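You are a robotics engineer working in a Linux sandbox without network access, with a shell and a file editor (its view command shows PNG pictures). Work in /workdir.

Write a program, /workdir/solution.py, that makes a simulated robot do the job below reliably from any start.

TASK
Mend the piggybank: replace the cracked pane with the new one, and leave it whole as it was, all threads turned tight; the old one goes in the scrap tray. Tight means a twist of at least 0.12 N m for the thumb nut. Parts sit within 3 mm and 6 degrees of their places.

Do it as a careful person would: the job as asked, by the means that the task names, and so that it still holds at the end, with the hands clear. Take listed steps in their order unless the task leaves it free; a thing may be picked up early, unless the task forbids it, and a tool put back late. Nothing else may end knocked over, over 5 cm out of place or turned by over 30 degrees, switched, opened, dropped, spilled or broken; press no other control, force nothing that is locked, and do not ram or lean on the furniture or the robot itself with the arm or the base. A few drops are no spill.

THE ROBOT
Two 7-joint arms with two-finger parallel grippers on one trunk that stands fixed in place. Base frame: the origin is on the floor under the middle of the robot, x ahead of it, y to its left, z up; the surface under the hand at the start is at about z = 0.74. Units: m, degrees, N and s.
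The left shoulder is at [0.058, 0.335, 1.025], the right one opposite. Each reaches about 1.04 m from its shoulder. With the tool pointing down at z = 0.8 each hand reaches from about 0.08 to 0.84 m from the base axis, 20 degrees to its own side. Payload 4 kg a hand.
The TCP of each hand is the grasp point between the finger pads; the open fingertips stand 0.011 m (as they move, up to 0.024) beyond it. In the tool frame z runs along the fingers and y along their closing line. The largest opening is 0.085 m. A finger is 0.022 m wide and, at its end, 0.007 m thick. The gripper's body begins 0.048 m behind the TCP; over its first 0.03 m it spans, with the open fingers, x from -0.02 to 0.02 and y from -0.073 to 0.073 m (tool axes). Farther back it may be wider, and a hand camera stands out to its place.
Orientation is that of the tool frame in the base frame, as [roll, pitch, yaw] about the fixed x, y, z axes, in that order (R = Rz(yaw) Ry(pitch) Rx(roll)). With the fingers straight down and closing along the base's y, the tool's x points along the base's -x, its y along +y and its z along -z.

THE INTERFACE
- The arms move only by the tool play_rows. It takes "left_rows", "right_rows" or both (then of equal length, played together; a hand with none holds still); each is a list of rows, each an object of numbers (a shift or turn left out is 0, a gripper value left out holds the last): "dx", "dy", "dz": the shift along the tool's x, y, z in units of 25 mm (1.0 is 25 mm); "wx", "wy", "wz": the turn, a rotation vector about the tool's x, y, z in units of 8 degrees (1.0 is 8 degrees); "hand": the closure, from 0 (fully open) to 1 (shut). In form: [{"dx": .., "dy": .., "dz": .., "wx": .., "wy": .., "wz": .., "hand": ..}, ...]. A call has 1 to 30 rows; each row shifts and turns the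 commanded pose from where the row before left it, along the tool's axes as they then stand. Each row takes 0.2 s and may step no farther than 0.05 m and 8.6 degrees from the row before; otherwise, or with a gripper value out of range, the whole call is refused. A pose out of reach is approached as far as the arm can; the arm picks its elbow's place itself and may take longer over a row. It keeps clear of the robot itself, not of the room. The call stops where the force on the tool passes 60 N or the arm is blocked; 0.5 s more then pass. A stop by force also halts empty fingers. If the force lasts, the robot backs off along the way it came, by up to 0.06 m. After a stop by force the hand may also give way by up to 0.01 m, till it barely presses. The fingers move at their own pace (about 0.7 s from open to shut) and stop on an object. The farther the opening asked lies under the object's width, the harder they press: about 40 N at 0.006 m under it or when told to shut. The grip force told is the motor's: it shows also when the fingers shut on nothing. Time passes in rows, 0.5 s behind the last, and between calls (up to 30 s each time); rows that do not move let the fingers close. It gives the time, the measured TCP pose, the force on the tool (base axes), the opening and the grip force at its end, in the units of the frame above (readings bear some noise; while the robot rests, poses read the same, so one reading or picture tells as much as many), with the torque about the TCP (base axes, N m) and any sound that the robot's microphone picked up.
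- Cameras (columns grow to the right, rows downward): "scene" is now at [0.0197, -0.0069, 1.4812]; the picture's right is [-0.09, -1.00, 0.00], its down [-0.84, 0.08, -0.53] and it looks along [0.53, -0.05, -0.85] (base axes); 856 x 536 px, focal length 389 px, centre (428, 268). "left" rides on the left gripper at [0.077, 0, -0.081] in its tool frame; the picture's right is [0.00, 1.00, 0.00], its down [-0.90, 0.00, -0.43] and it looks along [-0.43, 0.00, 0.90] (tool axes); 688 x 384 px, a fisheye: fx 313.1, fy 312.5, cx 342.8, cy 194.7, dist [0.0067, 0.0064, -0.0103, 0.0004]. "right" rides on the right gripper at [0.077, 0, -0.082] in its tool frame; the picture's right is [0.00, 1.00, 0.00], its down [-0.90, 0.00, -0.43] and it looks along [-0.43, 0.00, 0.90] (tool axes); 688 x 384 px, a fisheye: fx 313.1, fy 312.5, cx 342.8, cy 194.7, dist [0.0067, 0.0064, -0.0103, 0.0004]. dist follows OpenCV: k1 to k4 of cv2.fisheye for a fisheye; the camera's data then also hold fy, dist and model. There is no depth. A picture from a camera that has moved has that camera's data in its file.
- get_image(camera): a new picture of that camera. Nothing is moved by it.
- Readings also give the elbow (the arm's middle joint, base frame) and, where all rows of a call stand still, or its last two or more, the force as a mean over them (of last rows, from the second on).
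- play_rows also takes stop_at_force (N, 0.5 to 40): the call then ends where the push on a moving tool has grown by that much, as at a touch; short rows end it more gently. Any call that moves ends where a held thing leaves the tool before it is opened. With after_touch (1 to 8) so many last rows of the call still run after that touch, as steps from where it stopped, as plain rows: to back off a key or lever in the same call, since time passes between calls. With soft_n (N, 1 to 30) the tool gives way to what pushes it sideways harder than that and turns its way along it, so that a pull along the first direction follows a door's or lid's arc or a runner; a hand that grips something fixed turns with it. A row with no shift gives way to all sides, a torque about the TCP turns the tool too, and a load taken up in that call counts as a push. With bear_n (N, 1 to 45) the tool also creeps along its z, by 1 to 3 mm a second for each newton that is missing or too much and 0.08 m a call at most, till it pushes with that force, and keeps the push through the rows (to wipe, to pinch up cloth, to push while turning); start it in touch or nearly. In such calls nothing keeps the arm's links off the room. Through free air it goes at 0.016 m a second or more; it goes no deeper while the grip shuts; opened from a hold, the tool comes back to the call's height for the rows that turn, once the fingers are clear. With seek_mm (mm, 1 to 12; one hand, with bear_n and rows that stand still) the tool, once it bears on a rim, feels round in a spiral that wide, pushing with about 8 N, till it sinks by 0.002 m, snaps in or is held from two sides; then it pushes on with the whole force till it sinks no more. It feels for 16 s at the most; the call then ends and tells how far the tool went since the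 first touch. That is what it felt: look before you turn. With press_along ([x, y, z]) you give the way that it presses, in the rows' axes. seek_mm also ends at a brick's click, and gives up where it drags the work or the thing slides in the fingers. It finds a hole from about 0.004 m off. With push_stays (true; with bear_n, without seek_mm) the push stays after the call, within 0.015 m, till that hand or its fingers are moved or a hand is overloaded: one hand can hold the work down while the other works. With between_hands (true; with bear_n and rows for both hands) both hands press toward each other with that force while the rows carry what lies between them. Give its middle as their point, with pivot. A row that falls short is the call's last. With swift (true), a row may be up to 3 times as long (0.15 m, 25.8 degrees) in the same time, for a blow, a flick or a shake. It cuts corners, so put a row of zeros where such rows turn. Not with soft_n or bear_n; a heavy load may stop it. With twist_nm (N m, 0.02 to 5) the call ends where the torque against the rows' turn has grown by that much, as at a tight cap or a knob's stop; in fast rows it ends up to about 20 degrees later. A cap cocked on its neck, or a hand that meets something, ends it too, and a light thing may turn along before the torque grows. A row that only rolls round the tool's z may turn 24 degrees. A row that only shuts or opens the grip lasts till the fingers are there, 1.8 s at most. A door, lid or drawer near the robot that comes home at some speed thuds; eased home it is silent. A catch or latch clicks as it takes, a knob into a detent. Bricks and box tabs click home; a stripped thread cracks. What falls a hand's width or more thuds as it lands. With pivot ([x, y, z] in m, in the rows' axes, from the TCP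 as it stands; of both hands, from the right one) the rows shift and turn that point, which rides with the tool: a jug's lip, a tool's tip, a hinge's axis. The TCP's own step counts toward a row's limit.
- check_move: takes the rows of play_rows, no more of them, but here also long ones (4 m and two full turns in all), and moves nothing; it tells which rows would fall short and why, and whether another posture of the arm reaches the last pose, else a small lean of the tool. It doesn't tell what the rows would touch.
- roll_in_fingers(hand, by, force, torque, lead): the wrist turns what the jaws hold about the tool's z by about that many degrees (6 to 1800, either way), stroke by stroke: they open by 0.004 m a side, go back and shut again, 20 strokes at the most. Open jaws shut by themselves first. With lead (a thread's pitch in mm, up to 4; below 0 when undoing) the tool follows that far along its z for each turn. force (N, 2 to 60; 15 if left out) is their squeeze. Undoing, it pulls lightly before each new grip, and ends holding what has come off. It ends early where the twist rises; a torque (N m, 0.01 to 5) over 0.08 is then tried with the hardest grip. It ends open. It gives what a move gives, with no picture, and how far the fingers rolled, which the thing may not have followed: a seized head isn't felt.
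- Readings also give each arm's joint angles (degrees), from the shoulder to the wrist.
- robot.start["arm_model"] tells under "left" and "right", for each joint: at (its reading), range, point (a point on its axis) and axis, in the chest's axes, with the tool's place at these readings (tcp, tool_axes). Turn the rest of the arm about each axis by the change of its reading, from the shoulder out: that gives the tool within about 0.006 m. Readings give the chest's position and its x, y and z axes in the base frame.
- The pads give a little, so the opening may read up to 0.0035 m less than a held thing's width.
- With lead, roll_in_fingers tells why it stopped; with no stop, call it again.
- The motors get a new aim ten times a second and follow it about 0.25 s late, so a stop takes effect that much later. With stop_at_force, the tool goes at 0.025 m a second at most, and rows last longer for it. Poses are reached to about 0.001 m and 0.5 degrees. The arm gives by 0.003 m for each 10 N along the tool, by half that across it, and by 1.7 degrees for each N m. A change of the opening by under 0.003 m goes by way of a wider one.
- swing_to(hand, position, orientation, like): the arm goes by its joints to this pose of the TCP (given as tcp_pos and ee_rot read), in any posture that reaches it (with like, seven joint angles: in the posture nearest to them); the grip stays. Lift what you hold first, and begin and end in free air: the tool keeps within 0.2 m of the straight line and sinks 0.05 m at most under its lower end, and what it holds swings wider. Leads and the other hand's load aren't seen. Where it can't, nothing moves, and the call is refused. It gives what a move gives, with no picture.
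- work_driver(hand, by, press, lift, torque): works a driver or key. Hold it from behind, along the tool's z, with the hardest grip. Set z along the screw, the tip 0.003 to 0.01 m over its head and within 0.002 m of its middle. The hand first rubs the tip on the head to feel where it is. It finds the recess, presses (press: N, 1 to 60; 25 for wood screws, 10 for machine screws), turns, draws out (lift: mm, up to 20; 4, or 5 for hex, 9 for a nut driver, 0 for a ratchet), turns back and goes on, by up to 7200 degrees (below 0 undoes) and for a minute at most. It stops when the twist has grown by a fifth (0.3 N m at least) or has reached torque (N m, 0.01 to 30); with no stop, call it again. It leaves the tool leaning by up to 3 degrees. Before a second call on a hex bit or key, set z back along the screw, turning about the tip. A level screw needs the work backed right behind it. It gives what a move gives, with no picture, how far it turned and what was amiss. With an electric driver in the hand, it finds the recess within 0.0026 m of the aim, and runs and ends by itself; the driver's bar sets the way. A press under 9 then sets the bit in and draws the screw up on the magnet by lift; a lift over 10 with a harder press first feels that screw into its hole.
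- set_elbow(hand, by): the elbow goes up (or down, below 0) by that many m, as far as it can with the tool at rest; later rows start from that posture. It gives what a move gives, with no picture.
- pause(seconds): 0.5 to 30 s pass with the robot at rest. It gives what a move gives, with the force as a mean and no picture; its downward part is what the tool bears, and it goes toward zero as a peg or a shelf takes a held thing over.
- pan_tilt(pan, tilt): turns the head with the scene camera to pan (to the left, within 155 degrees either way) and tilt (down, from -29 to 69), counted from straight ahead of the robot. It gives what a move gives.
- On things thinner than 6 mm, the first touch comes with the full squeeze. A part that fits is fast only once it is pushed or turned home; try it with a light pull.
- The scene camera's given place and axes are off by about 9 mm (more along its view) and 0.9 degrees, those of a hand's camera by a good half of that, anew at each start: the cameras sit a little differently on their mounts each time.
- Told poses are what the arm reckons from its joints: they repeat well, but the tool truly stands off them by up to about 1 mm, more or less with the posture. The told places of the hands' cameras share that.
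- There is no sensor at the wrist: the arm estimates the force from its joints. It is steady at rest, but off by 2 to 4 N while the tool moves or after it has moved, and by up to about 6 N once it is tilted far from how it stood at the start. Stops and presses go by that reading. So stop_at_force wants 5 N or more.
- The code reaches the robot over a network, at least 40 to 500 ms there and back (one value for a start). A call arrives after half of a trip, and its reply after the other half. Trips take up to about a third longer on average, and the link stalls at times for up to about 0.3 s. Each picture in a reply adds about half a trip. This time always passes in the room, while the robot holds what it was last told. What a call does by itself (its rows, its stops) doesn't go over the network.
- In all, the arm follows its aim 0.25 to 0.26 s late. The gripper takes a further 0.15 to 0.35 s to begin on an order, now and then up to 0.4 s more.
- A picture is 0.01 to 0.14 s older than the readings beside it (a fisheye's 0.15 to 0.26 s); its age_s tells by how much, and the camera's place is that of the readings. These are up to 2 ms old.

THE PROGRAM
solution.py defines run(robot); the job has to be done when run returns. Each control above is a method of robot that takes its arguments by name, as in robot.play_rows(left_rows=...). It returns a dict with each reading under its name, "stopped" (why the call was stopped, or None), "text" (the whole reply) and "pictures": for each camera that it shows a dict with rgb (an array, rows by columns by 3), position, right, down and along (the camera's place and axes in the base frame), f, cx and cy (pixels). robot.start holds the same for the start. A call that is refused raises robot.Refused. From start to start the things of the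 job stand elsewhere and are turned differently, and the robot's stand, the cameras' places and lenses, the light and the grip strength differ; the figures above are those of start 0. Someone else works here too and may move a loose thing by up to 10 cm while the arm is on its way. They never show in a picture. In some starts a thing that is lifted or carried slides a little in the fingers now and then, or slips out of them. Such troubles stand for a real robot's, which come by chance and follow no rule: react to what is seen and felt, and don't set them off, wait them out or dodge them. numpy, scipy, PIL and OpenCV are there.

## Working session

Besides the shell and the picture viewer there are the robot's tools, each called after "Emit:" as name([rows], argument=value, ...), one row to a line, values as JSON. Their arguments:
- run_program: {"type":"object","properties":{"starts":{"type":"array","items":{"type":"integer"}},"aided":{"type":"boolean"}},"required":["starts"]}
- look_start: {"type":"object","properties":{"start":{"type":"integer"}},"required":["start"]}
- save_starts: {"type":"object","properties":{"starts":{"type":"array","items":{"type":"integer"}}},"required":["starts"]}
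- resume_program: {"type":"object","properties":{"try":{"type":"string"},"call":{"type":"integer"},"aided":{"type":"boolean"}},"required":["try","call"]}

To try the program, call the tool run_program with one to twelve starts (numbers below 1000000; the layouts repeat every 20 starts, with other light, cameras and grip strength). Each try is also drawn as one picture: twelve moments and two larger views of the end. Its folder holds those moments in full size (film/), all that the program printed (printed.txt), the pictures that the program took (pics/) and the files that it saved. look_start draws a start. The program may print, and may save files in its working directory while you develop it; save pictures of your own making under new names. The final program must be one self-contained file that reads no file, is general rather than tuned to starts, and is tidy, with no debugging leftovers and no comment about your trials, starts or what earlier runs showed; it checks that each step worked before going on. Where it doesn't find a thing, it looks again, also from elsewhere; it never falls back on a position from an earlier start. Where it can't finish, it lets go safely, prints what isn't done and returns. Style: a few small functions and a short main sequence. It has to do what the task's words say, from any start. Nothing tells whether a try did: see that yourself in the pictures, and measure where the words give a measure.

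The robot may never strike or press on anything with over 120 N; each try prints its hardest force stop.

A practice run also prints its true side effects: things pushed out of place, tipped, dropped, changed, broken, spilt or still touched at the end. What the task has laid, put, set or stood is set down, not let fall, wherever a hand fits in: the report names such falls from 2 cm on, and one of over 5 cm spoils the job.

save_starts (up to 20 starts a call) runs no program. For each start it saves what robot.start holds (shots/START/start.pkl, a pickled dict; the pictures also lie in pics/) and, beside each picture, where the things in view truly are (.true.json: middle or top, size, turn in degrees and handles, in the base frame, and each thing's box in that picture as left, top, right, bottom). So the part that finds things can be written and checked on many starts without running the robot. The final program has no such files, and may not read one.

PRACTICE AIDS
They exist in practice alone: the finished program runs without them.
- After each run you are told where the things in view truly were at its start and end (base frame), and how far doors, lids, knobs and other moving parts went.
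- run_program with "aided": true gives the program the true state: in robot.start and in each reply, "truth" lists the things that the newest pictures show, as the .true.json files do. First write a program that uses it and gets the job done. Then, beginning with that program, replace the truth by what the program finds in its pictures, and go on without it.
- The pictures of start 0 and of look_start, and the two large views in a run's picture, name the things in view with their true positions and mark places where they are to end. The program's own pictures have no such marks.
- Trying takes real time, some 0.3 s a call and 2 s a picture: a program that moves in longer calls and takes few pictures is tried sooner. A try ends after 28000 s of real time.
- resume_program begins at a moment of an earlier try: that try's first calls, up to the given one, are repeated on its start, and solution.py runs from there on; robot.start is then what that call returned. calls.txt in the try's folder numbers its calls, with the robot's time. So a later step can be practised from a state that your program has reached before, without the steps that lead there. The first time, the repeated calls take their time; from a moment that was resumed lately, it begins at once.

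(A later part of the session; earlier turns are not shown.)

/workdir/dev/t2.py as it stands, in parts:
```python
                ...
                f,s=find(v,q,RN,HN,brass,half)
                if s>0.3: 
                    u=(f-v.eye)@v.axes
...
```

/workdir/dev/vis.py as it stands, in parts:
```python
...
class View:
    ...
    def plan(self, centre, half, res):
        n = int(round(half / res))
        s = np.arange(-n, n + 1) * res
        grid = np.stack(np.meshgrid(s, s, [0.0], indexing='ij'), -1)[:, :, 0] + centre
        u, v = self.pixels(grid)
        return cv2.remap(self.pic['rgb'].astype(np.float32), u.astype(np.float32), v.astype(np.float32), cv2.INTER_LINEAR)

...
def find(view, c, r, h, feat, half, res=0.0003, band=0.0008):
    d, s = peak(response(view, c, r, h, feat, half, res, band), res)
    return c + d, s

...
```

View /workdir/view/m.png

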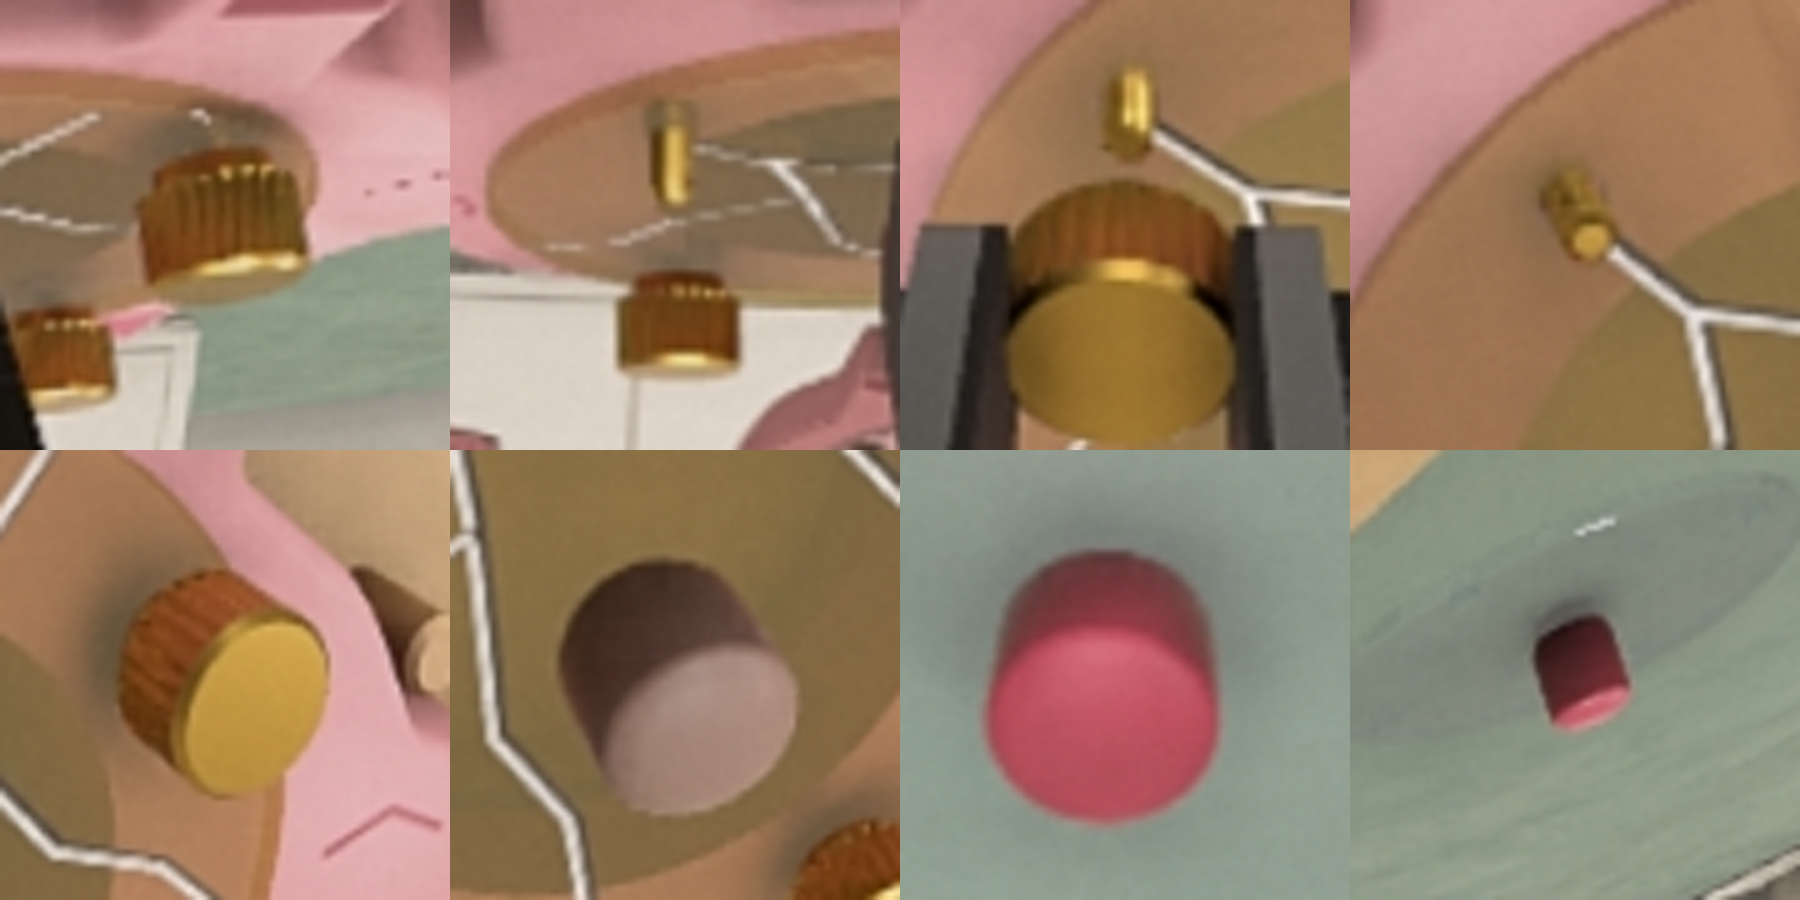

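```bash
cd /workdir && sed -i 's/if s>0.3:/if s>0.22:/' dev/t2.py && for a in "0.01 0.010 0.798 0.054" "0.0097 0.010 0.798 0.054" "0.0097 0.011 0.798 0.054" "0.0097 0.009 0.798 0.054" "0.0097 0.010 0.798 0.0535" "0.0097 0.010 0.798 0.0545" "0.0097 0.010 0.797 0.054" "0.0097 0.010 0.799 0.054"; do echo $a $(python3 dev/t2.py $a 2>/dev/null | awk '{s+=$4; r+=$(NF-2)} END {print s/NR, r/NR}'); done; python3 dev/t2.py 0.0098 0.010 0.798 0.054
```

```text
0.01 0.010 0.798 0.054 0.46 0.1325
0.0097 0.010 0.798 0.054 0.468333 0.135833
0.0097 0.011 0.798 0.054 0.463333 0.134167
0.0097 0.009 0.798 0.054 0.455 0.153333
0.0097 0.010 0.798 0.0535 0.471667 0.140833
0.0097 0.010 0.798 0.0545 0.4625 0.156667
0.0097 0.010 0.797 0.054 0.468333 0.135
0.0097 0.010 0.799 0.054 0.468333 0.135
_start1 18 score 0.51 mount mm [5.57 3.33 9.33] deg [ 0.58  0.12 -0.01] pig [-0.02  0.52] -0.44 rms 0.15 max 0.35
start12 16 score 0.43 mount mm [1.3  0.24 2.77] deg [ 0.2  -0.17 -0.1 ] pig [-1.09  2.1 ] -0.15 rms 0.11 max 0.27
start13 16 score 0.43 mount mm [-2.06  0.69 -1.9 ] deg [-0.08  0.02  0.04] pig [0.97 0.18] -0.37 rms 0.10 max 0.21
start15 18 score 0.46 mount mm [-0.27 -2.88 -1.31] deg [-0.    0.09  0.06] pig [-0.39  0.82] -0.08 rms 0.12 max 0.32
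start18 16 score 0.50 mount mm [3.6  4.13 0.56] deg [-0.42  0.04 -0.06] pig [-0.48 -0.74] 0.72 rms 0.14 max 0.35
start19 18 score 0.47 mount mm [ 5.43 -1.32 -2.18] deg [-0.05 -0.21 -0.17] pig [-0.63  1.07] 0.81 rms 0.13 max 0.37
_start2 16 score 0.47 mount mm [ 2.87 -2.47  7.63] deg [0.28 0.38 0.13] pig [-0.59 -0.57] 0.12 rms 0.14 max 0.41
_start3 16 score 0.49 mount mm [-1.26  1.71 15.51] deg [-0.24  0.52  0.25] pig [1.04 0.38] 0.34 rms 0.11 max 0.28
_start4 16 score 0.49 mount mm [4.22 4.28 4.05] deg [-0.15 -0.11 -0.11] pig [ 0.4  -0.62] 0.16 rms 0.09 max 0.23
_start5 18 score 0.47 mount mm [ 4.97 -5.94  6.91] deg [ 0.42 -0.55 -0.31] pig [-0.24 -0.57] -0.01 rms 0.16 max 0.39
_start7 18 score 0.48 mount mm [ 4.56 -1.71 -0.07] deg [-0.1   0.4   0.12] pig [-0.16 -0.67] -0.13 rms 0.19 max 0.57
_start9 16 score 0.43 mount mm [  1.93   1.64 -13.85] deg [-0.61 -0.33 -0.2 ] pig [-0.39  1.58] 0.76 rms 0.11 max 0.30
```

```bash
cd /workdir && cat > dev/t4.py <<'EOF'
import sys, pickle, glob, re
sys.path.insert(0,'dev')
from vis import *
M=pickle.load(open('dev/mounts_R.pkl','rb'))
ims=[]
for d,m in M.items():
    r=pickle.load(open(f'{d}/R0.pkl','rb'))
    l=open(f'{d}/printed.txt').readline()
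    pos,rot=[np.array(eval(x)) for x in re.search(r'pos (\[.*?\]) (\[.*?\])',l).groups()]
    R=Rotation.from_euler('xyz',rot,degrees=True).as_matrix()
    v=View(r['pictures']['right'],m)
    row=[]
    for y in (-0.0425,0.0425):
        im=v.plan(pos+R@[0.011,y,0.011],0.006,0.00005).astype(np.uint8)[...,::-1].copy()
        im=cv2.convertScaleAbs(im,alpha=1.5)
        cv2.line(im,(120,0),(120,240),(0,0,255),1); cv2.line(im,(0,120),(240,120),(0,0,255),1)
        row.append(im)
    ims.append(np.hstack(row))
cv2.imwrite('view/m.png',np.vstack([np.hstack(ims[k:k+3]) for k in range(0,12,3)]))
EOF
python3 dev/t4.py
```

```text
(no output)
```

View /workdir/view/m.png

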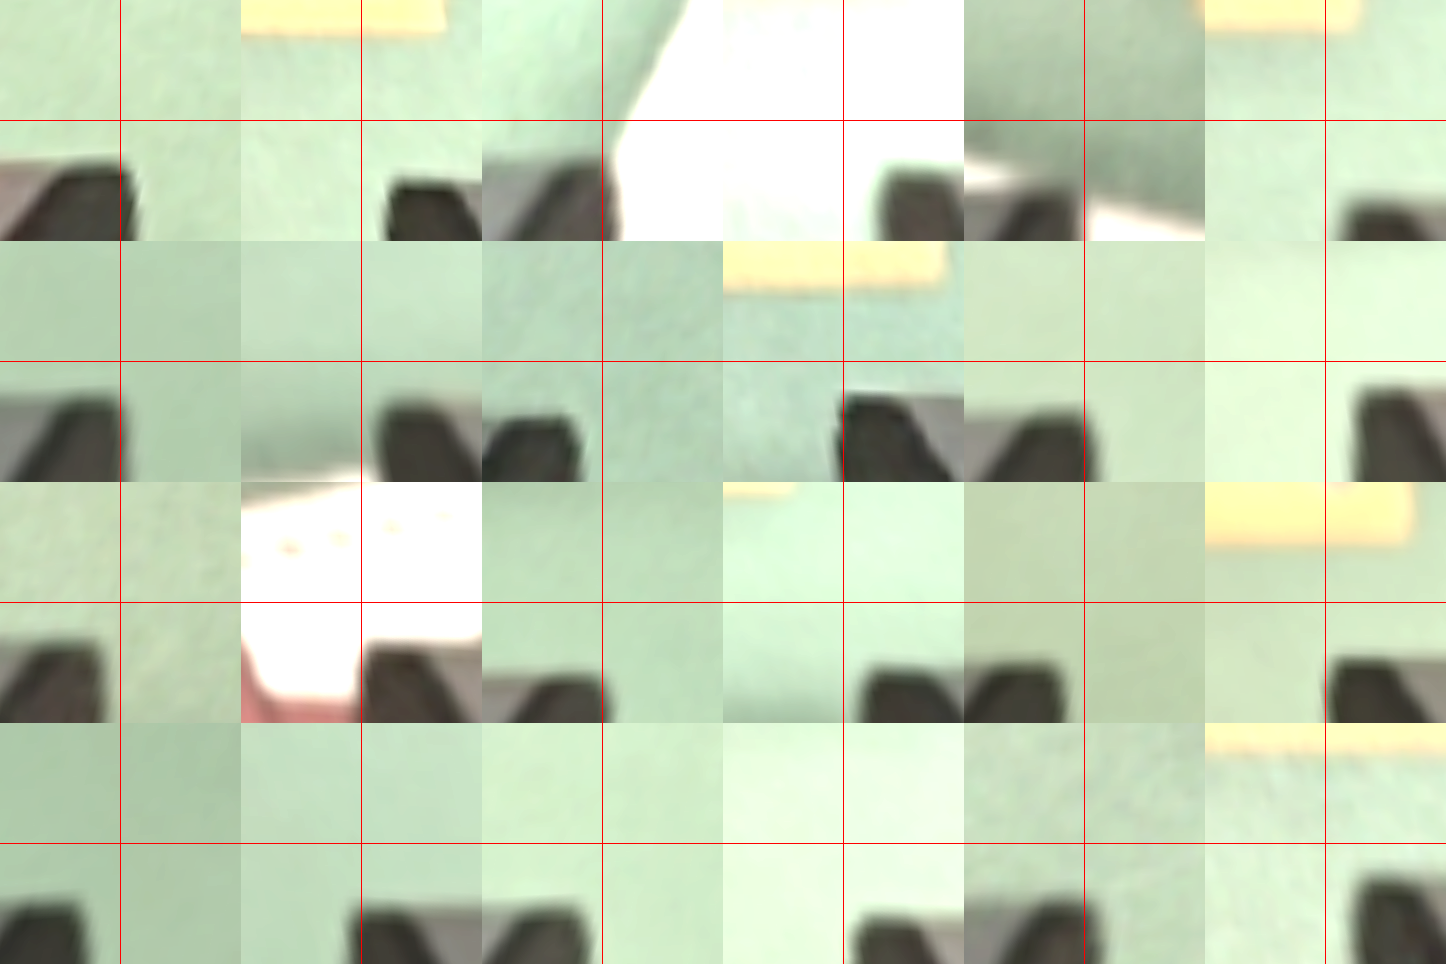

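```bash
cd /workdir && cat > dev/t5.py <<'EOF'
import sys, pickle, glob, re
sys.path.insert(0,'dev')
from vis import *
ims=[]
for s,f in ((1,'L5'),(5,'L5'),(7,'L2'),(13,'L5')):
    r=pickle.load(open(f'runs/005_start{s}/{f}.pkl','rb'))
    c=np.array([t for t in r['truth'] if t['name']=='new pane'][0]['centre']); c[2]=0.754
    v=View(r['pictures']['left'])
    k,sc=find(v,c,0.011,0.018,red,0.015); print(k-c,sc)
    k[2]=0.743
    im=v.plan(k,0.075,0.0004)
    L=np.log(im+6)
    hp=lambda a: cv2.GaussianBlur(a,(0,0),1.5)-cv2.GaussianBlur(a,(0,0),12)
    g=lambda a,s: cv2.cvtColor(np.clip(128+a/s*128,0,255).astype(np.uint8),cv2.COLOR_GRAY2BGR)
    ims.append(np.hstack([im[...,::-1].astype(np.uint8),g(hp(L.mean(-1)),0.08),g(hp(L[...,2]-L[...,1]),0.05),g(hp(L[...,0]+L[...,2]-2*L[...,1]),0.08)]))
cv2.imwrite('view/m.png',np.vstack(ims))
EOF
python3 dev/t5.py
```

```text
[-0.00281051 -0.00661202  0.        ] 0.27425244450569153
[-0.00374802 -0.00236818  0.        ] 0.3047691583633423
[ 0.00128194 -0.00119428  0.        ] 0.43044543266296387
[0.00501255 0.00047566 0.        ] 0.42647114396095276
```

View /workdir/view/m.png

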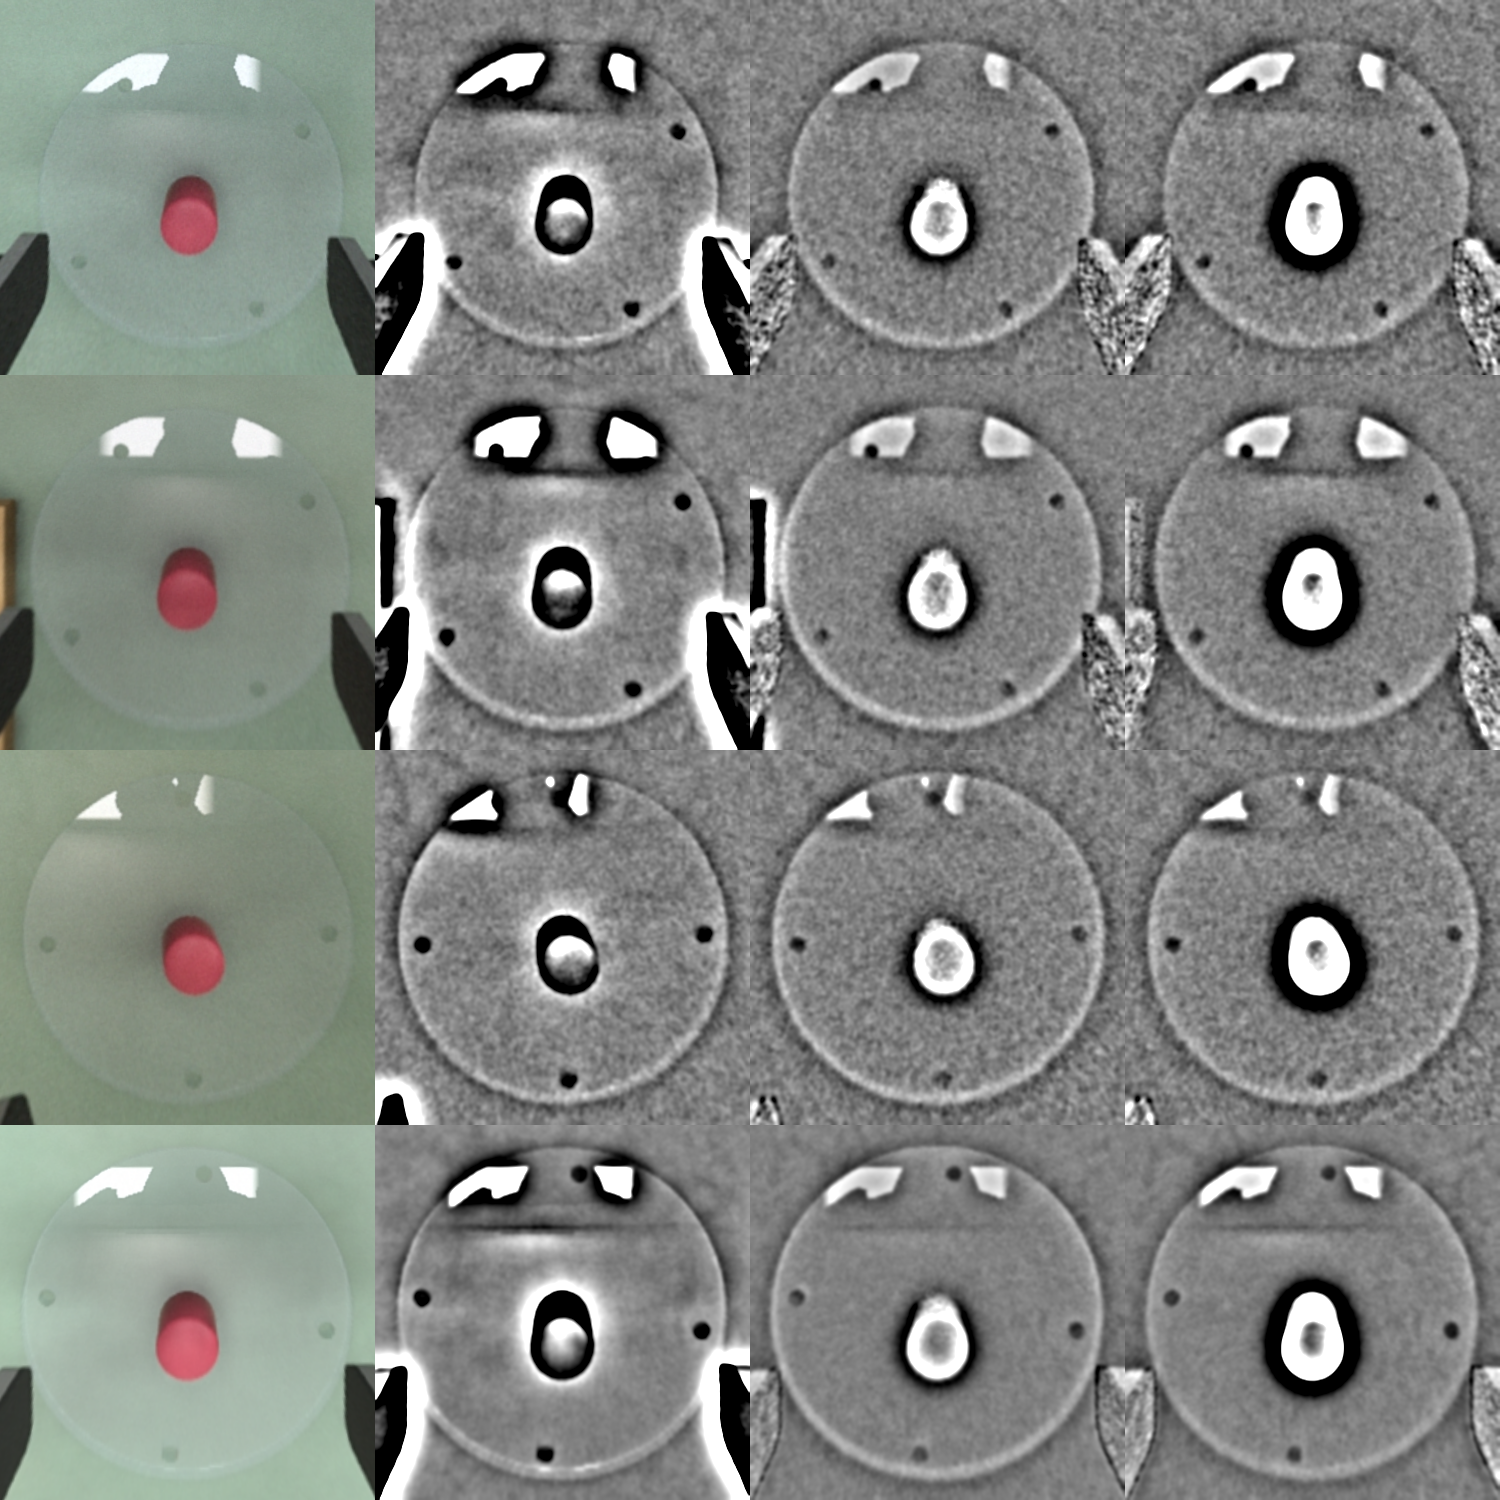

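```bash
cd /workdir && mkdir -p src && cat > src/a_vision.py <<'EOF'
"""Mend the piggy bank: undo the four thumb nuts, scrap the cracked pane, fit the new one and
turn the nuts tight again. The right hand works the nuts and the old pane, the left the new pane.

Lengths are in m, in the base frame; yaws are in degrees, the angles of rings in radians.
"""
from collections import namedtuple

import cv2
import numpy as np
from scipy.optimize import least_squares
from scipy.spatial.transform import Rotation

TABLE = 0.74
TRAY_FLOOR, TRAY_RIM, TRAY_SIDE = TABLE + 0.004, TABLE + 0.028, 0.165
SEAT = TABLE + 0.045            # the pig's side, on which the pane rests
PANE = 0.004                    # the pane's thickness
STUD_TIP = SEAT + 0.012
STUD_CIRCLE = 0.054
NUT_HEIGHT, PITCH = 0.015, 0.0008
UP = np.array([0.0, 0.0, 1.0])


class Failed(Exception):
    """A step could not be done."""


def at(place, z):
    return np.array([place[0], place[1], z])


def apart(a, b):
    return float(np.hypot(a[0] - b[0], a[1] - b[1]))


# ---------------------------------------------------------------- seeing

def tint(red, green, blue):
    """A colour measure that does not depend on the light's strength if the weights sum to 0."""
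    return lambda rgb: np.log(rgb + 6) @ np.float32([red, green, blue])


# An upright cylinder: its size, how high its middle lies over its foot, the colour measure in
# which it stands out, and the change of that measure per mm which counts as an edge.
Part = namedtuple('Part', 'radius height middle tint edge')
NUT = Part(0.0098, 0.010, 0.009, tint(1, 0, -1), 0.15)
STUD = Part(0.0024, 0.011, 0.0058, tint(0, 1, -1), 0.1)
KNOB = Part(0.0108, 0.019, 0.014, tint(1, -1, 0), 0.15)
HOLE = Part(0.003, 0.0, 0.003, tint(-0.4, -0.2, -0.4), 0.025)


class Ring(namedtuple('Ring', 'centre angle')):
    """Four places on the stud circle: of the studs, of their nuts or of a pane's holes."""

    def place(self, k, z):
        a = self.angle + k * np.pi / 2
        return at(self.centre, z) + STUD_CIRCLE * np.array([np.cos(a), np.sin(a), 0])

    @staticmethod
    def through(places):
        """The ring that best fits two or more places, given by their numbers."""
        seen = np.array([complex(*p[:2]) for p in places.values()])
        model = STUD_CIRCLE * 1j ** np.array(list(places))
        angle = np.angle(np.vdot(model - model.mean(), seen - seen.mean()))
        centre = seen.mean() - model.mean() * np.exp(1j * angle)
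        return Ring(np.array([centre.real, centre.imag]), angle)


class View:
    """A picture with its camera, corrected by a shift and a turn of the camera on its mount."""

    def __init__(self, picture, mount=np.zeros(6), rise=0.0):
        told = np.column_stack([picture['right'], picture['down'], picture['along']])
        self.picture = picture
        self.eye = picture['position'] + told @ mount[:3] + rise * UP
        self.axes = told @ Rotation.from_rotvec(mount[3:]).as_matrix()

    def pixels(self, points):
        pic = self.picture
        x, y, z = np.moveaxis((points - self.eye) @ self.axes, -1, 0)
        if 'dist' in pic:
            off_axis = np.hypot(x, y) + 1e-9
            angle = np.arctan2(off_axis, z)
            scale = angle * np.polyval([*pic['dist'][::-1], 1], angle ** 2) / off_axis
        else:
            scale = 1 / np.maximum(z, 1e-3)
        return pic['cx'] + pic['f'] * x * scale, pic['cy'] + pic.get('fy', pic['f']) * y * scale

    def plan(self, centre, cells, cell):
        """The picture laid on the level plane through centre; rows run along x, columns along y."""
        u, v = self.pixels(centre + np.pad(grid(cells, cell), ((0, 0), (0, 0), (0, 1))))
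        return cv2.remap(np.float32(self.picture['rgb']), np.float32(u), np.float32(v), cv2.INTER_LINEAR)


def grid(cells, cell):
    steps = np.arange(-cells, cells + 1) * cell
    return np.stack(np.meshgrid(steps, steps, indexing='ij'), -1)


def outline(view, middle, part, cell):
    """The part's outline as the camera sees it there: inward normals, weighted to a sum of 1."""
    depth = view.eye[2] - middle[2]
    low, high = depth / (depth + part.height / 2), depth / (depth - part.height / 2)
    foot, head = ((middle - view.eye)[:2] * (s - 1) for s in (low, high))
    points = grid(int((np.abs(head).max() + part.radius * high) / cell) + 5, cell) - foot
    axis = head - foot
    share = np.clip(points @ axis / (axis @ axis + 1e-12), 0, 1)
    outward = points - share[..., None] * axis
    length = np.linalg.norm(outward, axis=-1) + 1e-9
    weight = np.exp(-0.5 * ((length - part.radius * (low + share * (high - low))) / (1.5 * cell)) ** 2)
    return np.float32(-outward * (weight / length / weight.sum())[..., None])


def match_map(view, middle, part, reach, cell):
    """How well (up to 1) the picture's edges fit the part's outline, for each place round middle."""
    normals = outline(view, middle, part, cell)
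    plan = view.plan(middle, round(reach / cell) + len(normals) // 2, cell)
    measure = cv2.GaussianBlur(part.tint(plan), (0, 0), 0.0004 / cell)
    slope = np.stack(np.gradient(measure, cell * 1000), -1).astype(np.float32)
    slope /= np.sqrt((slope ** 2).sum(-1, keepdims=True) + part.edge ** 2)
    return cv2.matchTemplate(slope, normals, cv2.TM_CCORR)


def find(view, foot, part, reach, least=0.5, cell=0.0003):
    """Where the part's foot is, within reach of the given place and at its height; or None."""
    match = match_map(view, foot + part.middle * UP, part, reach, cell)
    i, j = np.unravel_index(match.argmax(), match.shape)
    if match[i, j] < least or min(i, j) == 0 or max(i, j) == len(match) - 1:
        return None
    between = [(a - c) / (2 * (a - 2 * b + c) - 1e-9) for a, b, c in (match[i - 1:i + 2, j], match[i, j - 1:j + 2])]
    return foot + at((np.add((i, j), between) - len(match) // 2) * cell, 0)


def search_ring(view, foot, part, reach, cell=0.0006):
    """The best ring of four such parts, turned any way, with its centre within reach of foot."""
    match = match_map(view, foot + part.middle * UP, part, reach + STUD_CIRCLE + 2 * cell, cell)
    match = cv2.dilate(np.maximum(match, 0), np.ones((3, 3))) ** 2
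    shifts = grid(round(reach / cell), cell)
    edge, best = (len(match) - len(shifts)) // 2, (-1, None)
    for angle in np.radians(np.arange(0, 90, 1.0)):
        corners = (np.rint(Ring((0, 0), angle).place(k, 0)[:2] / cell).astype(int) + edge for k in range(4))
        total = sum(match[i:i + len(shifts), j:j + len(shifts)] for i, j in corners)
        if total.max() > best[0]:
            best = total.max(), Ring(foot[:2] + shifts[np.unravel_index(total.argmax(), total.shape)], angle)
    return best[1]


def find_each(view, ring, z, part, reach, **how):
    """The parts that show near the ring's places, by their numbers."""
    places = {k: find(view, ring.place(k, z), part, reach, **how) for k in range(4)}
    return {k: p for k, p in places.items() if p is not None}


def fit_ring(places, least=3):
    """The ring through the places, without strays; None if too few agree."""
    places = dict(places)
    while len(places) >= least:
        ring = Ring.through(places)
        miss = {k: apart(p, ring.place(k, 0)) for k, p in places.items()}
        if max(miss.values()) < 0.001:
            return ring
        del places[max(miss, key=miss.get)]
    return None


def calibrate(pictures, ring, rise):
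    """The camera's error on its mount and the ring of nuts, from pictures of the four nuts."""
    foot, level = SEAT + PANE, SEAT + PANE + NUT.middle
    guess = np.r_[np.zeros(6), ring.centre, ring.angle]

    def misses(x):
        views, ring = [View(p, x[:6], rise) for p in pictures], Ring(x[6:8], x[8])
        rays = [(views[i].eye, views[i].axes @ ray, k) for i, k, ray in sights]
        off = [(eye + ray * (level - eye[2]) / ray[2] - ring.place(k, level))[:2] for eye, ray, k in rays]
        return np.r_[np.ravel(off) * 1000, x[:3] * 20, x[3:6] * 20]

    for reach, cell, least in ((0.02, 0.0006, 0.4), (0.004, 0.0003, 0.55), (0.002, 0.0003, 0.65)):
        views = [View(p, guess[:6], rise) for p in pictures]
        sights = [(i, k, (at(p, level) - view.eye) @ view.axes) for i, view in enumerate(views) for k, p in
                  find_each(view, Ring(guess[6:8], guess[8]), foot, NUT, reach, least=least, cell=cell).items()]
        if len(sights) < 2 * len(pictures):
            return None
        guess = least_squares(misses, guess, loss='cauchy', f_scale=2000 * cell, x_scale=0.001).x
    return (guess[:6], Ring(guess[6:8], guess[8])) if misses(guess)[:-6].std() < 0.5 else None


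class Overview:
    """The colours that a view shows on a level plane over the table, relative to the table's own."""

    def __init__(self, view, centre, reach, cell=0.002):
        cells = round(reach / cell)
        rgb = cv2.GaussianBlur(view.plan(centre, cells, cell), (0, 0), 0.7)
        self.places, self.cell = centre[:2] + grid(cells, cell), cell
        red, yellow, light = tint(1, -1, 0)(rgb), tint(0, 1, -1)(rgb), rgb.max(-1)
        green = (red < -0.05) & (light > 60)
        if not green.any():
            green = light >= 0
        self.red, self.yellow = red - np.median(red[green]), yellow - np.median(yellow[green])
        self.lit = light > 0.45 * np.median(light[green])
        self.table = self.lit & (np.abs(self.red) < 0.12) & (np.abs(self.yellow) < 0.12)

    def blobs(self, mask, least, most):
        """The middles of the mask's patches with an area in that range."""
        _, _, stats, middles = cv2.connectedComponentsWithStats(np.uint8(mask & self.lit))
        return [self.places[0, 0] + m[::-1] * self.cell for s, m in zip(stats[1:], middles[1:])
                if least < s[cv2.CC_STAT_AREA] * self.cell ** 2 < most]

    def share(self, mask, place, inner, outer):
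        """The mask's share of an annulus round the place."""
        distance = np.linalg.norm(self.places - place[:2], axis=-1)
        return mask[(distance >= inner) & (distance < outer)].mean()

    def pig(self):
        """The middle of the pig's window: the nearest big pink thing, ringing a yellowish disc."""
        pink = (self.red > 0.35) & (self.red < 0.9) & (self.yellow < 0.05) & self.lit
        amber = (self.red > 0.2) & (self.yellow > 0.12) & self.lit
        distance = np.linalg.norm(grid(round(0.08 / self.cell), self.cell), axis=-1)
        cover = [cv2.filter2D(np.float32(mask), -1, np.float32(zone / zone.sum())) for mask, zone in
                 ((pink, (distance > 0.066) & (distance < 0.078)), (amber, distance < 0.062))]
        fit = cover[0] * cover[1]
        return self.places[np.unravel_index(fit.argmax(), fit.shape)] if fit.max() > 0.2 else None

    def tray(self):
        """The middle of the red square, of which a part may be hidden."""
        vote = np.float32(np.where(self.red > 0.7, 1, -1) * self.lit)
        points, best = grid(round(0.85 * TRAY_SIDE / self.cell), self.cell), (0.4, None)
        for angle in np.radians(np.arange(0, 90, 4.0)):
            c, s = np.cos(angle), np.sin(angle)
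            out = np.abs(points @ [[c, -s], [s, c]]).max(-1) - TRAY_SIDE / 2
            shape = np.float32(out < 0) - np.float32((out >= 0) & (out < 0.015))
            fit = cv2.filter2D(vote, -1, shape / np.abs(shape).sum(), borderType=cv2.BORDER_CONSTANT)
            if fit.max() > best[0]:
                best = fit.max(), self.places[np.unravel_index(fit.argmax(), fit.shape)]
        return best[1]

    def knobs(self):
        """Small crimson things that stand alone."""
        crimson = (self.red > 0.7) & (self.yellow < 0.05)
        return [p for p in self.blobs(crimson, 1.5e-4, 1.5e-3) if self.share(self.red > 0.6, p, 0.03, 0.05) < 0.15]

    def nuts(self):
        """Small brass things."""
        return self.blobs((self.red > 0.15) & (self.yellow > 0.5), 1.2e-4, 1e-3)
EOF
cat > dev/t6.py <<'EOF'
import sys, pickle, glob, json, time
sys.path.insert(0,'src')
from a_vision import *
np.set_printoptions(precision=1, suppress=True, linewidth=200)
for s in range(20):
    st=pickle.load(open(f'shots/{s}/start.pkl','rb'))
    T={t['name']:np.array(t.get('centre',t.get('top'))) for t in json.load(open(f'shots/{s}/pics/000_scene.true.json'))['things']}
    v=View(st['pictures']['scene']); t0=time.time()
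    o=Overview(v,np.array([0.5,0,SEAT]),0.6); pig=o.pig()
    o=Overview(v,np.array([0.5,0,TABLE+0.014]),0.6); tr=o.tray(); kn=o.knobs(); nu=o.nuts()
    f=lambda p,n: None if p is None else (p-T[n][:2])*1000
    print(s,'pig',f(pig,'cracked pane'),'tray',f(tr,'scrap tray'),'knobs',[f(k,'new pane') for k in kn],'nuts',len(nu),sum(apart(n,T['cracked pane'])<0.13 for n in nu),'%.1f'%(time.time()-t0))
for d in sorted(glob.glob('runs/005_*')):
    rs=[pickle.load(open(f'{d}/R{i}.pkl','rb')) for i in range(5)]
    c=np.array([t for t in rs[0]['truth'] if t['name']=='cracked pane'][0]['centre'])
    pics=[r['pictures']['right'] for r in rs]; t0=time.time()
    ring=search_ring(View(pics[0]),at(c+[0.02,-0.02,0],SEAT+PANE),NUT,0.045)
    m,r2=calibrate(pics,ring,0)
    print(d[-7:],(ring.centre-c[:2])*1000,np.degrees(ring.angle),m[:3]*1000,np.degrees(m[3:]),(r2.centre-c[:2])*1000,'%.2f'%np.degrees(r2.angle),'%.1f'%(time.time()-t0))
EOF
python3 dev/t6.py
```

```text
0 pig [ 18. -12.] tray [ 21. -13.] knobs [array([ 19.1, -18.5])] nuts 4 4 0.5
1 pig [4. 0.] tray [ 9. -8.] knobs [array([-5.3, -0.1])] nuts 4 4 0.5
2 pig [10.  4.] tray [16.  1.] knobs [array([8.6, 2.7])] nuts 4 4 0.5
3 pig [-6. 16.] tray [ 0. 17.] knobs [array([-7.7, 10.8])] nuts 4 4 0.5
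4 pig [-12.  -2.] tray [-7.  4.] knobs [array([-16.7, -14.8])] nuts 4 4 0.5
5 pig [18.  4.] tray [28.  3.] knobs [array([15.4,  1.4])] nuts 4 4 0.5
6 pig [-6. 10.] tray [-8.  7.] knobs [array([-2.5, 15.2])] nuts 4 4 0.5
7 pig [-16.  14.] tray [-11.  18.] knobs [array([-18.5,   3.9])] nuts 4 4 0.5
8 pig [10. 18.] tray [ 9. 15.] knobs [array([11.8, 21. ])] nuts 4 4 0.4
9 pig [-18.  -2.] tray [-17.  -4.] knobs [array([-20.7,  -1.9])] nuts 4 4 0.4
10 pig [8. 0.] tray [ 16. -14.] knobs [array([6. , 7.3])] nuts 4 4 0.4
11 pig [10.  6.] tray [18.  2.] knobs [array([7.6, 4.9])] nuts 4 4 0.5
12 pig [-16. -16.] tray [-14. -17.] knobs [array([-16.3, -20.6])] nuts 4 4 0.4
13 pig [-24. -16.] tray [-19. -17.] knobs [array([-19.7, -22.5])] nuts 5 4 0.4
14 pig [14. -4.] tray [ 15. -10.] knobs [array([13.5,  0.7])] nuts 4 4 0.4
15 pig [-2. -2.] tray [-1.  4.] knobs [array([-0.4, -4.2])] nuts 4 4 0.5
16 pig [24.  6.] tray [27.  1.] knobs [array([25.2,  8.9])] nuts 4 4 0.4
17 pig [-14.   8.] tray [-6.  5.] knobs [array([-15.4,   4.9])] nuts 4 4 0.4
18 pig [4. 0.] tray [ 9. -4.] knobs [array([ 3.4, -2.6])] nuts 4 4 0.5
19 pig [12.  6.] tray [21.  0.] knobs [array([9., 5.])] nuts 4 4 0.4
_start1 [-2.8 -6.2] 45.0 [5.6 3.4 9.3] [0.6 0.1 0.1] [-0.   0.6] 44.49 0.3
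start12 [-1.  1.] 45.0 [1.4 0.4 2.6] [ 0.2 -0.2 -0.1] [-1.1  2.1] 44.82 0.3
start13 [0.2 2.2] 45.0 [-2.1  0.8 -2.1] [-0.1  0.  -0. ] [1.  0.2] 44.66 0.3
start15 [2.  0.4] 45.0 [-0.3 -2.7 -1.4] [0.  0.1 0.1] [-0.4  0.9] 44.94 0.3
start18 [-7.  -4.4] 46.0 [3.7 4.1 0.5] [-0.4  0.  -0.1] [-0.5 -0.7] 45.64 0.3
start19 [ 0.8 -3.2] 46.0 [ 5.7 -1.3 -2.2] [-0.1 -0.3 -0.1] [-0.6  1.1] 45.74 0.3
_start2 [ 2.  -5.6] 45.0 [ 3.  -2.4  7.5] [0.3 0.3 0.2] [-0.6 -0.6] 45.04 0.3
_start3 [-5.2 -0.8] 45.0 [-1.3  1.8 15.4] [-0.2  0.5  0.3] [1.1 0.4] 45.34 0.3
_start4 [-6.4 -4.4] 45.0 [4.4 4.4 3.8] [-0.1 -0.2 -0.1] [ 0.4 -0.6] 45.09 0.3
_start5 [ 6.8 -3.2] 45.0 [ 5.  -5.8  6.9] [ 0.5 -0.6 -0.3] [-0.2 -0.5] 44.91 0.3
_start7 [ 0.8 -7.4] 45.0 [ 5.  -1.7 -0.1] [-0.1  0.3  0.2] [-0.2 -0.6] 44.78 0.3
_start9 [-5.8  1. ] 47.0 [  2.    1.5 -14. ] [-0.6 -0.3 -0.2] [-0.4  1.6] 45.68 0.3
```

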